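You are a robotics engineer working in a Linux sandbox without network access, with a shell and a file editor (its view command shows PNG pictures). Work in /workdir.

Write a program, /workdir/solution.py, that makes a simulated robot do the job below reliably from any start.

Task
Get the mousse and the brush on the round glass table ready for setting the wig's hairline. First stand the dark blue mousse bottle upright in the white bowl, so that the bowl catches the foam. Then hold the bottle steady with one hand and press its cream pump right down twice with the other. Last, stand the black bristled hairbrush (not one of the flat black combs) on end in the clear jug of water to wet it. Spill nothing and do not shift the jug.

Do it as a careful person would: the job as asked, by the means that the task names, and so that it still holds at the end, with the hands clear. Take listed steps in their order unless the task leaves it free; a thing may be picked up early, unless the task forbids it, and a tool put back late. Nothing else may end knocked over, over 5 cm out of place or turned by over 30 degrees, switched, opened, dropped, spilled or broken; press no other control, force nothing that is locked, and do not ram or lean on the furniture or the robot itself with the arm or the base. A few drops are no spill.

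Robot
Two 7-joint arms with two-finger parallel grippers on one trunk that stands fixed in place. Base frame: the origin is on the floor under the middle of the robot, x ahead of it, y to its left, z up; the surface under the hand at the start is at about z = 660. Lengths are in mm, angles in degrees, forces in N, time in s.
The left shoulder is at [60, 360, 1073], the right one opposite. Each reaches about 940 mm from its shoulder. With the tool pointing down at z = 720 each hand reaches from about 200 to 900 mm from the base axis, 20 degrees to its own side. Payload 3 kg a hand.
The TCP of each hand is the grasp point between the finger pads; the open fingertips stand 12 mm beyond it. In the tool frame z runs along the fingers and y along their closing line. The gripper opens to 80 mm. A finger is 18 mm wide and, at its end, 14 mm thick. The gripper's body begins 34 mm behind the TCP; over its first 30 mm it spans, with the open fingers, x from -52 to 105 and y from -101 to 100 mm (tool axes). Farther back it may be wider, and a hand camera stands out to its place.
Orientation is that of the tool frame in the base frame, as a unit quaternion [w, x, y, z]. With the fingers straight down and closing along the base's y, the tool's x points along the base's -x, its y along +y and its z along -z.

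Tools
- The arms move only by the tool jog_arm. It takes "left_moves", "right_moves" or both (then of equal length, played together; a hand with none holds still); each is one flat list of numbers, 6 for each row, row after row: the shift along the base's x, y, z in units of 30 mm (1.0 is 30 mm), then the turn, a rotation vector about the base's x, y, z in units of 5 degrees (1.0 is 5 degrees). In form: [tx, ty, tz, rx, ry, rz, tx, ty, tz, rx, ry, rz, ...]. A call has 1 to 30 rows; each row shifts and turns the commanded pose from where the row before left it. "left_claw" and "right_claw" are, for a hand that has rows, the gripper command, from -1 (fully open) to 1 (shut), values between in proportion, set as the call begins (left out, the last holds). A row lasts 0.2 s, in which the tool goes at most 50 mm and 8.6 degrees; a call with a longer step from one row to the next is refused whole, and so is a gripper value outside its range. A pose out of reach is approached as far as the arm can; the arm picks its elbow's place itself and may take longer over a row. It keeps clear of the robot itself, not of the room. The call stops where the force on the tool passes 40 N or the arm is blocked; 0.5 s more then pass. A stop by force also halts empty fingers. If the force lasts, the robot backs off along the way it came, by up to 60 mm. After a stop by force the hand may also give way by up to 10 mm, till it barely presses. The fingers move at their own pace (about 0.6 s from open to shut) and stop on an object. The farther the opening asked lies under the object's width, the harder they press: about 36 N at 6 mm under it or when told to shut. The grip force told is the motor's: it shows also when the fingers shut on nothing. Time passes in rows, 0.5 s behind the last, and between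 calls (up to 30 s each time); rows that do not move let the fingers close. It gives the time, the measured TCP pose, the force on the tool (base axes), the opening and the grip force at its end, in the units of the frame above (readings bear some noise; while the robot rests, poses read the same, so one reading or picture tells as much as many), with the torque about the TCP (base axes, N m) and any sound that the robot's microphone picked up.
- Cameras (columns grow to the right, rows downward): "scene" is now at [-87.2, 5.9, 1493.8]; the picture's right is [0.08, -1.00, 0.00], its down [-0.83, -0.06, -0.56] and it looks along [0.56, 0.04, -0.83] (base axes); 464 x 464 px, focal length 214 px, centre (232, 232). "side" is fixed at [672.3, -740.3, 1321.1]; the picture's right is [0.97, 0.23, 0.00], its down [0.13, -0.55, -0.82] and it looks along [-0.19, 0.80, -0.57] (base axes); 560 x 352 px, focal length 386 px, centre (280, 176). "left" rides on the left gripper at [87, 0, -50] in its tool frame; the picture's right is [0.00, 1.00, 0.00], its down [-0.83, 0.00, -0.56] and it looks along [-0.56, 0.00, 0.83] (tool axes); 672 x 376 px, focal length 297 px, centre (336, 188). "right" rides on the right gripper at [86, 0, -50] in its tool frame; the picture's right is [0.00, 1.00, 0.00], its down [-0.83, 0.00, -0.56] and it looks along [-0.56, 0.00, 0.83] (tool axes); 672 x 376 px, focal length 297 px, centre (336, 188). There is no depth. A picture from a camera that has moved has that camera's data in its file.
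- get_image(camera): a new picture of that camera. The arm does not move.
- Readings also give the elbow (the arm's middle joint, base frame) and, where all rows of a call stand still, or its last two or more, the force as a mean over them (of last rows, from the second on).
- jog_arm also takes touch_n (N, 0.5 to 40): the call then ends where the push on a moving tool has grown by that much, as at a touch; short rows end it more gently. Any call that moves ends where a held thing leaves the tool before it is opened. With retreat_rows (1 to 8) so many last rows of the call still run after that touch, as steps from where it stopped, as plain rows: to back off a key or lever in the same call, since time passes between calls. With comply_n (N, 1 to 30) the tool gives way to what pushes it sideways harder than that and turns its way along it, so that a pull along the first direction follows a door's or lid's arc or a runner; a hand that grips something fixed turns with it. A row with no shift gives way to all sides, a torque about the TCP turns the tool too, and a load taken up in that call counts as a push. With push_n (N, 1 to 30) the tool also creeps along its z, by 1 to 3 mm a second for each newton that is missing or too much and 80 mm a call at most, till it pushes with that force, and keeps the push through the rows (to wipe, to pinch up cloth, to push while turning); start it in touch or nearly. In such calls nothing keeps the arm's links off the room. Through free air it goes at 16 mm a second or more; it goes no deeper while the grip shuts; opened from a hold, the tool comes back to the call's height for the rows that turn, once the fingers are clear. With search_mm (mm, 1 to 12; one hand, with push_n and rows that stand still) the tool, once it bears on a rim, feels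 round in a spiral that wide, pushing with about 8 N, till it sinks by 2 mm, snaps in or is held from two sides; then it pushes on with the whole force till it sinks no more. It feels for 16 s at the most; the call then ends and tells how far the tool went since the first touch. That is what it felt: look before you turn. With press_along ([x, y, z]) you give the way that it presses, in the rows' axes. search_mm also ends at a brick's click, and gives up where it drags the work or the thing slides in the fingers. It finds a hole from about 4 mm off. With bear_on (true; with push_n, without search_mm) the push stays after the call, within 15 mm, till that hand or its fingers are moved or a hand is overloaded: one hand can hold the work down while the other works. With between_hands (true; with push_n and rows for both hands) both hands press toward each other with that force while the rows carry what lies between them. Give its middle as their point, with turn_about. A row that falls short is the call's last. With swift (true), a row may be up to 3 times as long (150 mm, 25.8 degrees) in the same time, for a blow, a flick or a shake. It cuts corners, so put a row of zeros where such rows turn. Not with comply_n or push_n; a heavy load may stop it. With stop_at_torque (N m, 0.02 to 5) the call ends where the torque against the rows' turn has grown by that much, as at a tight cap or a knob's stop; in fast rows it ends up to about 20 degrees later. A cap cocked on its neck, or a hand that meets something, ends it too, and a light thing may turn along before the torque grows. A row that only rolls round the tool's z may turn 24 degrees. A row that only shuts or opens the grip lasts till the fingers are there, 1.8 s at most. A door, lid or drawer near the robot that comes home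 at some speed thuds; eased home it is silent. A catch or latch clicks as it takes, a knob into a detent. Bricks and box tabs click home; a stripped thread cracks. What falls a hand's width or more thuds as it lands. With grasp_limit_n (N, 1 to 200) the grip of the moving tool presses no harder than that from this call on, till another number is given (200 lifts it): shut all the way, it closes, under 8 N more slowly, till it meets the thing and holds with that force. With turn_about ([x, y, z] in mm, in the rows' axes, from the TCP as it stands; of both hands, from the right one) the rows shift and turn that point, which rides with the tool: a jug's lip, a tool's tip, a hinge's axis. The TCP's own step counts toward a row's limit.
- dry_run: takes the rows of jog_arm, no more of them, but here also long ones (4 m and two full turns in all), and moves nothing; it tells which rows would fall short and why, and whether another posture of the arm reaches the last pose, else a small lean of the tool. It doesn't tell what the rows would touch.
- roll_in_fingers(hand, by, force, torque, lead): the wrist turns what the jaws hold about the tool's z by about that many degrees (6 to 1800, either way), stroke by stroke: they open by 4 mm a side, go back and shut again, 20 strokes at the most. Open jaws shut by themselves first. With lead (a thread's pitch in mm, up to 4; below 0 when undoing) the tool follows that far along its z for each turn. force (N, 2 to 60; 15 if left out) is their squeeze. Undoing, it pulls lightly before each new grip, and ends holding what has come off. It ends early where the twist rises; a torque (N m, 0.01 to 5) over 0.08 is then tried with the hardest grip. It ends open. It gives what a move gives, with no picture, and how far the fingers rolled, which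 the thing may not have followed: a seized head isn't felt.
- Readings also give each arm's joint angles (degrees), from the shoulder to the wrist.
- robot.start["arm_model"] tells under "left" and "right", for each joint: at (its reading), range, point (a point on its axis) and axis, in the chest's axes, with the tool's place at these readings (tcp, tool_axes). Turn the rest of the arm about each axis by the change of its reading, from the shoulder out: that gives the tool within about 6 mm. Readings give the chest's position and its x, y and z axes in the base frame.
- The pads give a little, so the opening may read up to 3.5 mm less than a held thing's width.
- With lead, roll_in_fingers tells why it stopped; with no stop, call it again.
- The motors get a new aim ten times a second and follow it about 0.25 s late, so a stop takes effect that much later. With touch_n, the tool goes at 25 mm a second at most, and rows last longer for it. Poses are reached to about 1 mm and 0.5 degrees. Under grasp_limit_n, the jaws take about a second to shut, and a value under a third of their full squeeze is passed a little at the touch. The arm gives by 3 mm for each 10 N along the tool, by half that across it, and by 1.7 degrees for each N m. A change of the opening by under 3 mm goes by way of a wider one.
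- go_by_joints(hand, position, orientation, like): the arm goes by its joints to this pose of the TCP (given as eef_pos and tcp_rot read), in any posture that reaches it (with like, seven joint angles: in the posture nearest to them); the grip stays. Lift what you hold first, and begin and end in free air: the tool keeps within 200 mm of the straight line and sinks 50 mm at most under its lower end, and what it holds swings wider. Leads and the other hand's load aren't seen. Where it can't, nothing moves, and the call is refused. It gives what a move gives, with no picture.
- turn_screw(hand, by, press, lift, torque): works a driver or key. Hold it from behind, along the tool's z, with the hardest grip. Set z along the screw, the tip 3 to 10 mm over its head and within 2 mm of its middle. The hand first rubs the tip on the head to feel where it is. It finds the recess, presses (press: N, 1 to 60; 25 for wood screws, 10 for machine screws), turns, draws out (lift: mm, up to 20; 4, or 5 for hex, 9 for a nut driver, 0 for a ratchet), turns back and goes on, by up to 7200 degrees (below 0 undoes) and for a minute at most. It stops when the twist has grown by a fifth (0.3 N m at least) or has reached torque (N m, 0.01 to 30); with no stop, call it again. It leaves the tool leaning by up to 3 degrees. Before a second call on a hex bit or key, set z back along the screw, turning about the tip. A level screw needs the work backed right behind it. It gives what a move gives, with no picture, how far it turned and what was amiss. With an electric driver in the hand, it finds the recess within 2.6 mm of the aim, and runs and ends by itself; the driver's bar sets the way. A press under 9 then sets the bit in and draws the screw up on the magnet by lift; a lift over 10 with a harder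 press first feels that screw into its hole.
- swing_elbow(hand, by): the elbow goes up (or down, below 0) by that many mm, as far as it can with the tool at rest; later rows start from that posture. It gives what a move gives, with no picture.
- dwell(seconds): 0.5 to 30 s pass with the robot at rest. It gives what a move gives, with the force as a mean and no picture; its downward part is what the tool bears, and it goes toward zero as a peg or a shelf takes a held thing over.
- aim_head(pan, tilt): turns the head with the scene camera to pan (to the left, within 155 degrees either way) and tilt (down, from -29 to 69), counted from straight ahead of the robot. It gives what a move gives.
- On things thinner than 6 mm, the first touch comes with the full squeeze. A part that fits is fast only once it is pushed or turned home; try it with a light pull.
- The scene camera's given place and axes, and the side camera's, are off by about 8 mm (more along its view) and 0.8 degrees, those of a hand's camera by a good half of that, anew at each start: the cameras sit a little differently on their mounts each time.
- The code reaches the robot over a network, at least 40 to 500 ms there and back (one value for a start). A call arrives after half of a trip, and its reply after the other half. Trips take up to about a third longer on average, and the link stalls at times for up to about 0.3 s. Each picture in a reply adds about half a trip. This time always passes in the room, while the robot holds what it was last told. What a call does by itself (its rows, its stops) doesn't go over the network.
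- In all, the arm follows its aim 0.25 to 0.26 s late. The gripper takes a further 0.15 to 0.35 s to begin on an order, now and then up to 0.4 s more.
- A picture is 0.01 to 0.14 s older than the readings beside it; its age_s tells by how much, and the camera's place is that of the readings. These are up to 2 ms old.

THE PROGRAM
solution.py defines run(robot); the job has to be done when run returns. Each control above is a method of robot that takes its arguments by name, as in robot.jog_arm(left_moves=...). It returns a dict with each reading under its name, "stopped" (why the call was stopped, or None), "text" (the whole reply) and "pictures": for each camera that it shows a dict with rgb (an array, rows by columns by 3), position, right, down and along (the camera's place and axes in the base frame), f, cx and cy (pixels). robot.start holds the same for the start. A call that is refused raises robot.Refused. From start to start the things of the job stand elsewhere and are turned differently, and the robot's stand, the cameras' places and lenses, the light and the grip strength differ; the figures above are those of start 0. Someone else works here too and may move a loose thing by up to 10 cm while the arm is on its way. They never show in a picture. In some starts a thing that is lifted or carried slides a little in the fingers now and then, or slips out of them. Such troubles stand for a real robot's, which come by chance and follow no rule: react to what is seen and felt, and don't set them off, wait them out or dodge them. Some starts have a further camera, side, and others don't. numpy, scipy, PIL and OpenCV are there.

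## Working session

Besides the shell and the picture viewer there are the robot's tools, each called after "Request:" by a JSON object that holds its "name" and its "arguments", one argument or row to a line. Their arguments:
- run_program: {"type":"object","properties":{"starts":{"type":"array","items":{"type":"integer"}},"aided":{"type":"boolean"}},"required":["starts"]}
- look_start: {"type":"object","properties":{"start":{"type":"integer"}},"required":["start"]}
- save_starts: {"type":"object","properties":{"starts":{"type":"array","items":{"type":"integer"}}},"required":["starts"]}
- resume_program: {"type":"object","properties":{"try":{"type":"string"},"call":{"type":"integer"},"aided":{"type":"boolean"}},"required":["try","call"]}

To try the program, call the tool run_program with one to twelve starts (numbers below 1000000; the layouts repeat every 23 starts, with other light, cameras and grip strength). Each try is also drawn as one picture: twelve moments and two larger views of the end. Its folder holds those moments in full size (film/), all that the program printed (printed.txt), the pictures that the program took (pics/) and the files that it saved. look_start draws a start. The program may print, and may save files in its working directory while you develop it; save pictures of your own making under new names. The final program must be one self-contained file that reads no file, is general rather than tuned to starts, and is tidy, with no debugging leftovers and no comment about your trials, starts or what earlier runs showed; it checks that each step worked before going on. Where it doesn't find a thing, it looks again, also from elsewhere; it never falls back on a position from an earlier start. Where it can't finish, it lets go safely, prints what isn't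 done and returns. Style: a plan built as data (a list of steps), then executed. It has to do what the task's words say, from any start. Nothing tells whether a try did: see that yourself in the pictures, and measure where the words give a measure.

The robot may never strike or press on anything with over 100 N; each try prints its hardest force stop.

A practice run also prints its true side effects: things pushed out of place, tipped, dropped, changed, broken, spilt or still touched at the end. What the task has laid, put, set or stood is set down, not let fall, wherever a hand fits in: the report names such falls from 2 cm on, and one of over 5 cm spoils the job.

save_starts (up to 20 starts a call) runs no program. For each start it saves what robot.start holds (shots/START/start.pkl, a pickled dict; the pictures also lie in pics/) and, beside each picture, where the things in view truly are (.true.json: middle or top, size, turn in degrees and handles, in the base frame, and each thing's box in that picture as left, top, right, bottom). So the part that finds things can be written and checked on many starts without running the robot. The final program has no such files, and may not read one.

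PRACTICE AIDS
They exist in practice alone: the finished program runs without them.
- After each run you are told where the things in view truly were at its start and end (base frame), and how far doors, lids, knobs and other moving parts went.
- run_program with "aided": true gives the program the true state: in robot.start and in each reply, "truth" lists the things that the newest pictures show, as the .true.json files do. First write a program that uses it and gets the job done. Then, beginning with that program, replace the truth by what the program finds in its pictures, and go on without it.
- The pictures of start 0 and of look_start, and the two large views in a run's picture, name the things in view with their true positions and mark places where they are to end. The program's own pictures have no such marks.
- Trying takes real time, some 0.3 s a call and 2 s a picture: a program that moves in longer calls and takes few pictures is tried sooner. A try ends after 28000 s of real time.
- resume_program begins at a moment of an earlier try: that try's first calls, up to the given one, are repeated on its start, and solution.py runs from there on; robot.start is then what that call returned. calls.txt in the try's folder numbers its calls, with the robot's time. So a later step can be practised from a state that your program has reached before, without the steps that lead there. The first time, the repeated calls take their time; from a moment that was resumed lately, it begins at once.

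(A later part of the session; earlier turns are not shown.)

```bash
cd /workdir && cmp solution.py runs/022_start1030/solution.py && cmp solution.py runs/021_start1008/solution.py && echo same && grep -n "def press" -A70 solution.py | head -150; echo; sed -n 1,5p runs/022_start1029/calls.txt | cut -c1-300; ls runs/022_start1029/film
```

```text
same
961:    def presses(self, hand, bottle, holder_joints=None):
962-        """Routes for the shut fingers: overhead, near, just over the pump, and at the end of its stroke."""
963-        pump = pose(place(bottle @ pose(PUMP_TOP * UP)), aimed(UP, bottle[:3, 0]))
964-        ways = grid((-50, -25, 0, 25, 50), (20, 35, 50), (0, 180, -25, 25, 155, 205))
965-        tools = pump @ turn(UP, ways[:, 0]) @ turn(Y, ways[:, 1] + 180) @ turn(UP, ways[:, 2])
966-        tips = carry(tools, grid((-9, 9), (0,), (FINGERTIP,)))
967-        tools = shifted(tools, place(pump) - tips[np.arange(len(tips)), tips[..., 2].argmin(1)])
968-        near = backed(shifted(tools, 15 * UP), 50)
969-        routes = Routes(self.body.arms[hand], self.room(hand, holder_joints), raised_to(near, TRAVEL_Z), opening=0)
970-        routes.extra = (ways[:, 1] / 30 + 2.0 * (ways[:, 2] % 180 > 0))[routes.option]
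971-        for goals in (near, shifted(tools, 12 * UP), shifted(tools, -PUMP_STROKE * UP)):
972-            routes.extend(goals[routes.option], np.zeros((1, 4)), ignore=["bottle"])
973-        return routes.best()
974-
975-    def brush_transfers(self, starts, costs, grasps=HANDLE_GRASPS[0]):
976-        """The brush goes in leaning away from the hand; one that lay bristles down needs room on that side."""
977-        bristles_up = abs(lean(self.things["brush"]) - 90) < 1.5
978-        in_jug = pose((2 if bristles_up else -8, 0, JUG_FLOOR)) @ turn(Y, 10)
979-        return self.transfers("brush", "jug", starts, np.broadcast_to(grasps, starts.shape), costs, in_jug, opening=50)
980-
981-    def brush_routes(self):
982-        starts = np.broadcast_to(self.things["brush"], HANDLE_GRASPS.shape)
983-        return self.brush_transfers(starts, np.arange(len(starts)), HANDLE_GRASPS)
984-
985-    def free_spots(self, name):
986-        """Poses in which a thing could lie well on the table and clear of the rest, and the effort to get there."""
987-        thing, table, balls, half = self.things[name], place(self.things["table"]), BALLS[name], LENGTH[name] / 2
988-        cells = grid(*[np.arange(-300, 301, 50)] * 2, (HALF_THICKNESS[name],), np.arange(0, 360, 30))
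989-        spots = lying(table + cells[:, :3], cells[:, 3]) @ pose(-half * UP)
990-        outline, own = carry(spots, balls[:, :3]), carry(np.linalg.inv(thing), self.clutter)
991-        others = self.clutter[(np.abs(own[:, 1]) > 40) | (np.abs(own[:, 2] - half) > half + 20)]
992-        spots = spots[(self.room("left").gaps(outline, balls[:, 3], [name]).min(1) > 35)
993-                      & (np.linalg.norm(outline - table, axis=2).max(1) < TABLE_RADIUS - 70)
994-                      & (KDTree(others).query(outline)[0].min(1) > 50)]
995-        shift, spin = between(thing @ pose(80 * UP), spots @ pose(80 * UP))
996-        effort = np.linalg.norm(shift, axis=1) / 150 + np.linalg.norm(spin, axis=1) / 180
997-        order = np.argsort(effort)[:300]
998-        return spots[order], effort[order]
999-
1000-    def relays(self, name):
1001-        """Routes that lay a lying thing on a free spot from which it can be taken to its vessel."""
1002-        (spots, effort), ways, relays = self.free_spots(name), RELAY_WAYS[name], []
1003-        grasps = np.array([rod_grasp(GRASP_SHORT[name], *way[:2]) @ turn(UP, way[2]) for way in ways])
1004-        costs, loads = np.abs(ways - ways[0]) @ (1 / 40, 1 / 15, 0), in_tool(grasps, BALLS[name]) - (0, 0, 0, 12)
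1005-        for hand, height in product(HANDS, (0, 120)):
1006-            routes = self.picks(hand, name, self.things[name] @ grasps, costs + height / 20)
1007-            routes.extend(routes.last)
1008-            routes.extend(shifted(routes.last, height * UP), ignore=[name])
1009-            routes.select(np.unique(routes.option, return_index=True)[1])
1010-            routes.prune(4)
1011-            choice, hover = routes.branch(len(spots)), (SKIM_HEIGHT + height) * UP
1012-            routes.extra = routes.extra + effort[choice]
1013-            routes.extend(shifted(spots[choice] @ grasps[routes.option], hover), loads[routes.option], [name])
1014-            routes.extend(shifted(routes.last, -hover), ignore=[name])
1015-            relays += routes.best(200, grasps)
1016-        relays = by_cost(relays)[:400]
1017-        if not relays:
1018-            return []
1019-        transfers = self.bottle_transfers if name == "bottle" else self.brush_transfers
1020-        onward = transfers(np.array([route.poses[DOWN] @ route.seat for route in relays]),
1021-                           np.array([route.cost for route in relays]))
1022-        return [replace(relays[route.option], cost=route.cost) for route in onward]
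1023-
1024-    def lookouts(self, route, vessel, shun):
1025-        """Routes to where the idle hand's camera sees the vessel and its load, away from the shunned places."""
1026-        hand, target = OTHER[route.hand], place(self.things[vessel]) + (POSTS[vessel][1] + 20) * UP
1027-        ways = grid(np.arange(0, 360, 15), (30, 42, 55), (320, 420, 540), (-1, 1))
1028-        rise = np.radians(ways[:, 1:2])
1029-        eyes = target + ways[:, 2:3] * (heading(ways[:, 0]) * np.cos(rise) + UP * np.sin(rise))
1030-        tools = camera_pose(eyes, target, ways[:, 3:] * UP)
1031-        sights = np.r_[target + 55 * heading(np.arange(0, 360, 60)) - 30 * UP, [target + 50 * UP]]
--
1334:    def press_pump(self):
1335-        """Push till the pump has gone its stroke and the force rises at its stop, then let it come up."""
1336-        hand, (over, down) = self.press_route.hand, self.press_route.poses[-2:]
1337-        self.check_hold()
1338-        self.body.move(hand, over, pace=12.0)
1339-        for depth in np.arange(-2, 18, 1.9):
1340-            stopped = self.body.glide({hand: shifted(down, -depth * UP)}, pace=2.0)
1341-            at_stop = self.body.upward_force(hand) > PUMP_STOP_FORCE
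1342-            if stopped or at_stop:
1343-                break
1344-        right_down = at_stop and abs(self.body.tool(hand)[2, 3] - down[2, 3]) < 4.5
1345-        self.presses += right_down
1346-        self.body.move(hand, over, pace=5.0)
1347-        if not right_down:
1348-            raise Setback("the pump's stop was not felt")
1349-
1350-    def stand_brush(self):
1351-        routes = self.planner.brush_routes()
1352-        if self.relay("brush", routes, self.take_brush):
1353-            return
1354-        route = first(routes, "bring the brush to the jug")
1355-        self.take_posts(route, "jug")
1356-        self.take_brush(route)
1357-        self.brush_carried = True
1358-        self.carry_into("jug", route)
1359-        self.let_go()
1360-
1361-
1362-Step = namedtuple("Step", "aim act is_done")
1363-PLAN = [
1364-    Step("stand the mousse bottle in the bowl", Job.stand_bottle, Job.bottle_in_bowl),
1365-    Step("hold the bottle steady", Job.steady_bottle, lambda job: job.press_route or job.presses >= 2),
1366-    Step("press the pump right down", Job.press_pump, lambda job: job.presses >= 1),
1367-    Step("press the pump right down again", Job.press_pump, lambda job: job.presses >= 2),
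1368-    Step("let go of the bottle", Job.let_go, lambda job: not job.load),
1369-    Step("stand the brush in the jug", Job.stand_brush, Job.brush_in_jug),
1370-]
1371-MOST_ROUNDS, MOST_IMPASSES = 24, 3
1372-
1373-
1374-def run(robot):
1375-    """Do the first step that is not yet done, surveying the table anew whenever the hands are free."""
1376-    job, impasses = Job(robot), 0
1377-    for _ in range(MOST_ROUNDS):
1378-        try:
1379-            if not job.load:
1380-                job.survey()
1381-            to_do = [step for step in PLAN if not step.is_done(job)]
1382-            if not to_do:
1383-                print("Done.")
1384-                return
1385-            to_do[0].act(job)
1386-        except (Setback, robot.Refused) as setback:
1387-            print(f"Setback: {str(setback).split(';')[0]}")
1388-            job.let_go()
1389-            impasses += isinstance(setback, Impasse)
1390-            if impasses == MOST_IMPASSES:
1391-                break
1392-    job.let_go()
1393-    with suppress(Setback):
1394-        job.body.park()
1395-    print("Not done:", "; ".join(step.aim for step in PLAN if not step.is_done(job)))

1 2.0 s go_by_joints
2 2.9 s jog_arm
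3 5.6 s go_by_joints
4 6.5 s jog_arm
5 8.9 s jog_arm
00_0s.png
01_12s.png
02_61s.png
03_73s.png
04_89s.png
05_100s.png
06_119s.png
07_134s.png
08_158s.png
09_190s.png
10_227s.png
11_252s.png
```

View /workdir/runs/022_start1027/film.png

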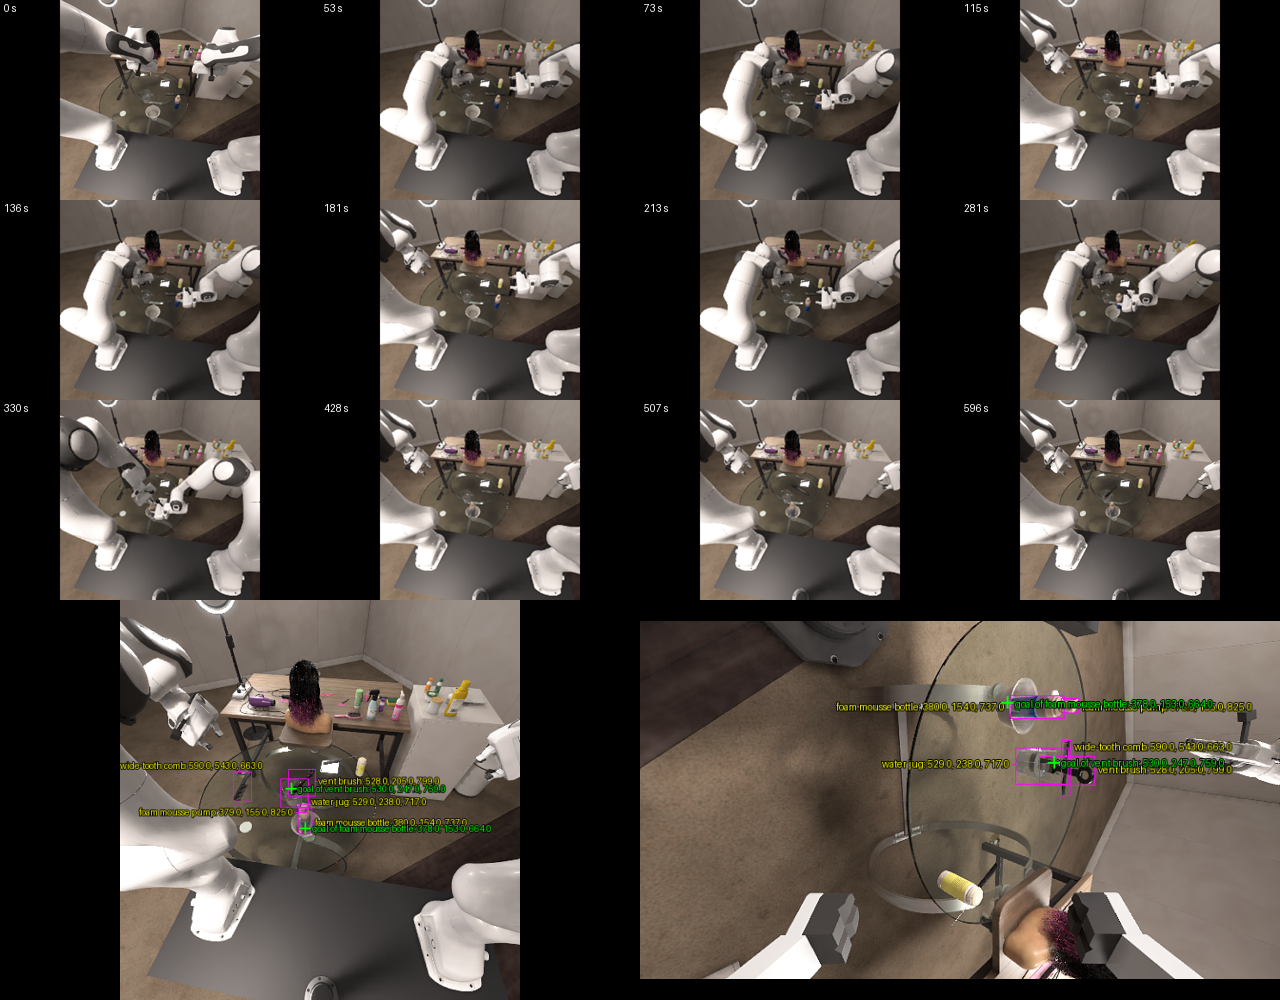

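```bash
cd /workdir && grep -c "^Done" runs/02[12]_start*/printed.txt | awk -F: '{s+=$2} END {print "done:", s, "of", NR}'; grep -H "Setback\|Not done" runs/02[12]_start*/printed.txt | sed 's#runs/02._start##; s#/printed.txt##' | sort -t: -k3; python3 - <<'E'
import glob
from PIL import Image, ImageDraw
fs=sorted(glob.glob('runs/02[12]_start*/film.png'))
W,H=400,225
sheet=Image.new('RGB',(4*W,6*H))
for i,f in enumerate(fs):
    im=Image.open(f).convert('RGB'); w,h=im.size
    c=im.crop((w//2,h-380,w,h-20)).resize((W,H))
    ImageDraw.Draw(c).text((4,4),f.split('start')[1][:4],fill=(255,80,80))
    sheet.paste(c,((i%4)*W,(i//4)*H))
sheet.save('dev/ends_021_022.png')
E
grep -n "open(\|truth\|imwrite\|pickle" solution.py; md5sum solution.py
```

```text
done: 23 of 23
1015:Setback: a finger has landed on something beside the brush
1019:Setback: stopped in row 1 (right hand): the held thing left the tool
1027:Setback: stopped in row 1 (right hand): the held thing left the tool
1019:Setback: stopped in row 4 (right hand): the held thing left the tool
1012:Setback: the bottle is not firmly in the fingers
1019:Setback: the bottle is not firmly in the fingers
1027:Setback: the bottle is not firmly in the fingers
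1027:Setback: the bottle is not firmly in the fingers
1028:Setback: the bottle is not firmly in the fingers
1021:Setback: the brush is not firmly in the fingers
1027:Setback: the brush is not firmly in the fingers
1010:Setback: the brush is not where it was
1013:Setback: the brush is not where it was
1019:Setback: the brush is not where it was
1020:Setback: the brush is not where it was
1025:Setback: the brush is not where it was
1cf5f69d55f9b17699417fdd9543f564  solution.py
```

View /workdir/dev/ends_021_022.png

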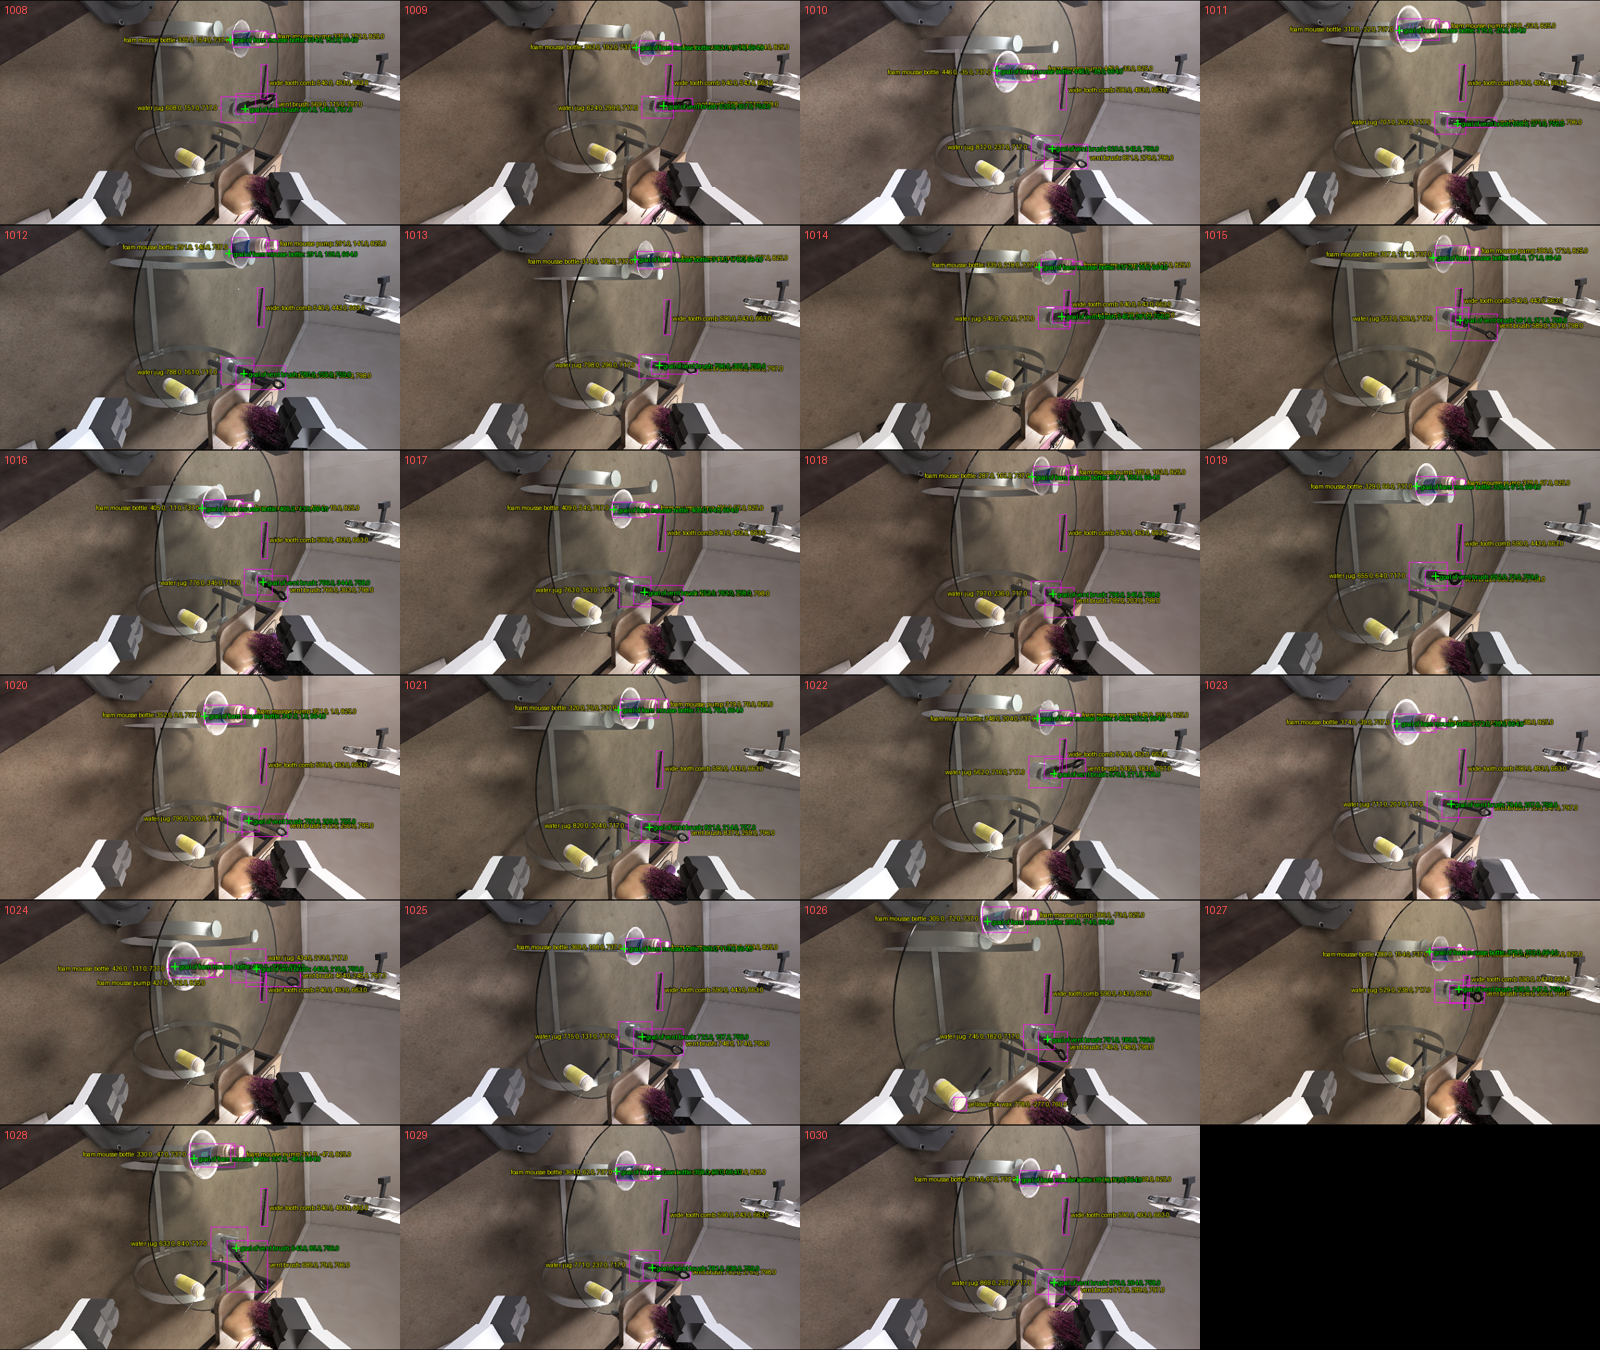

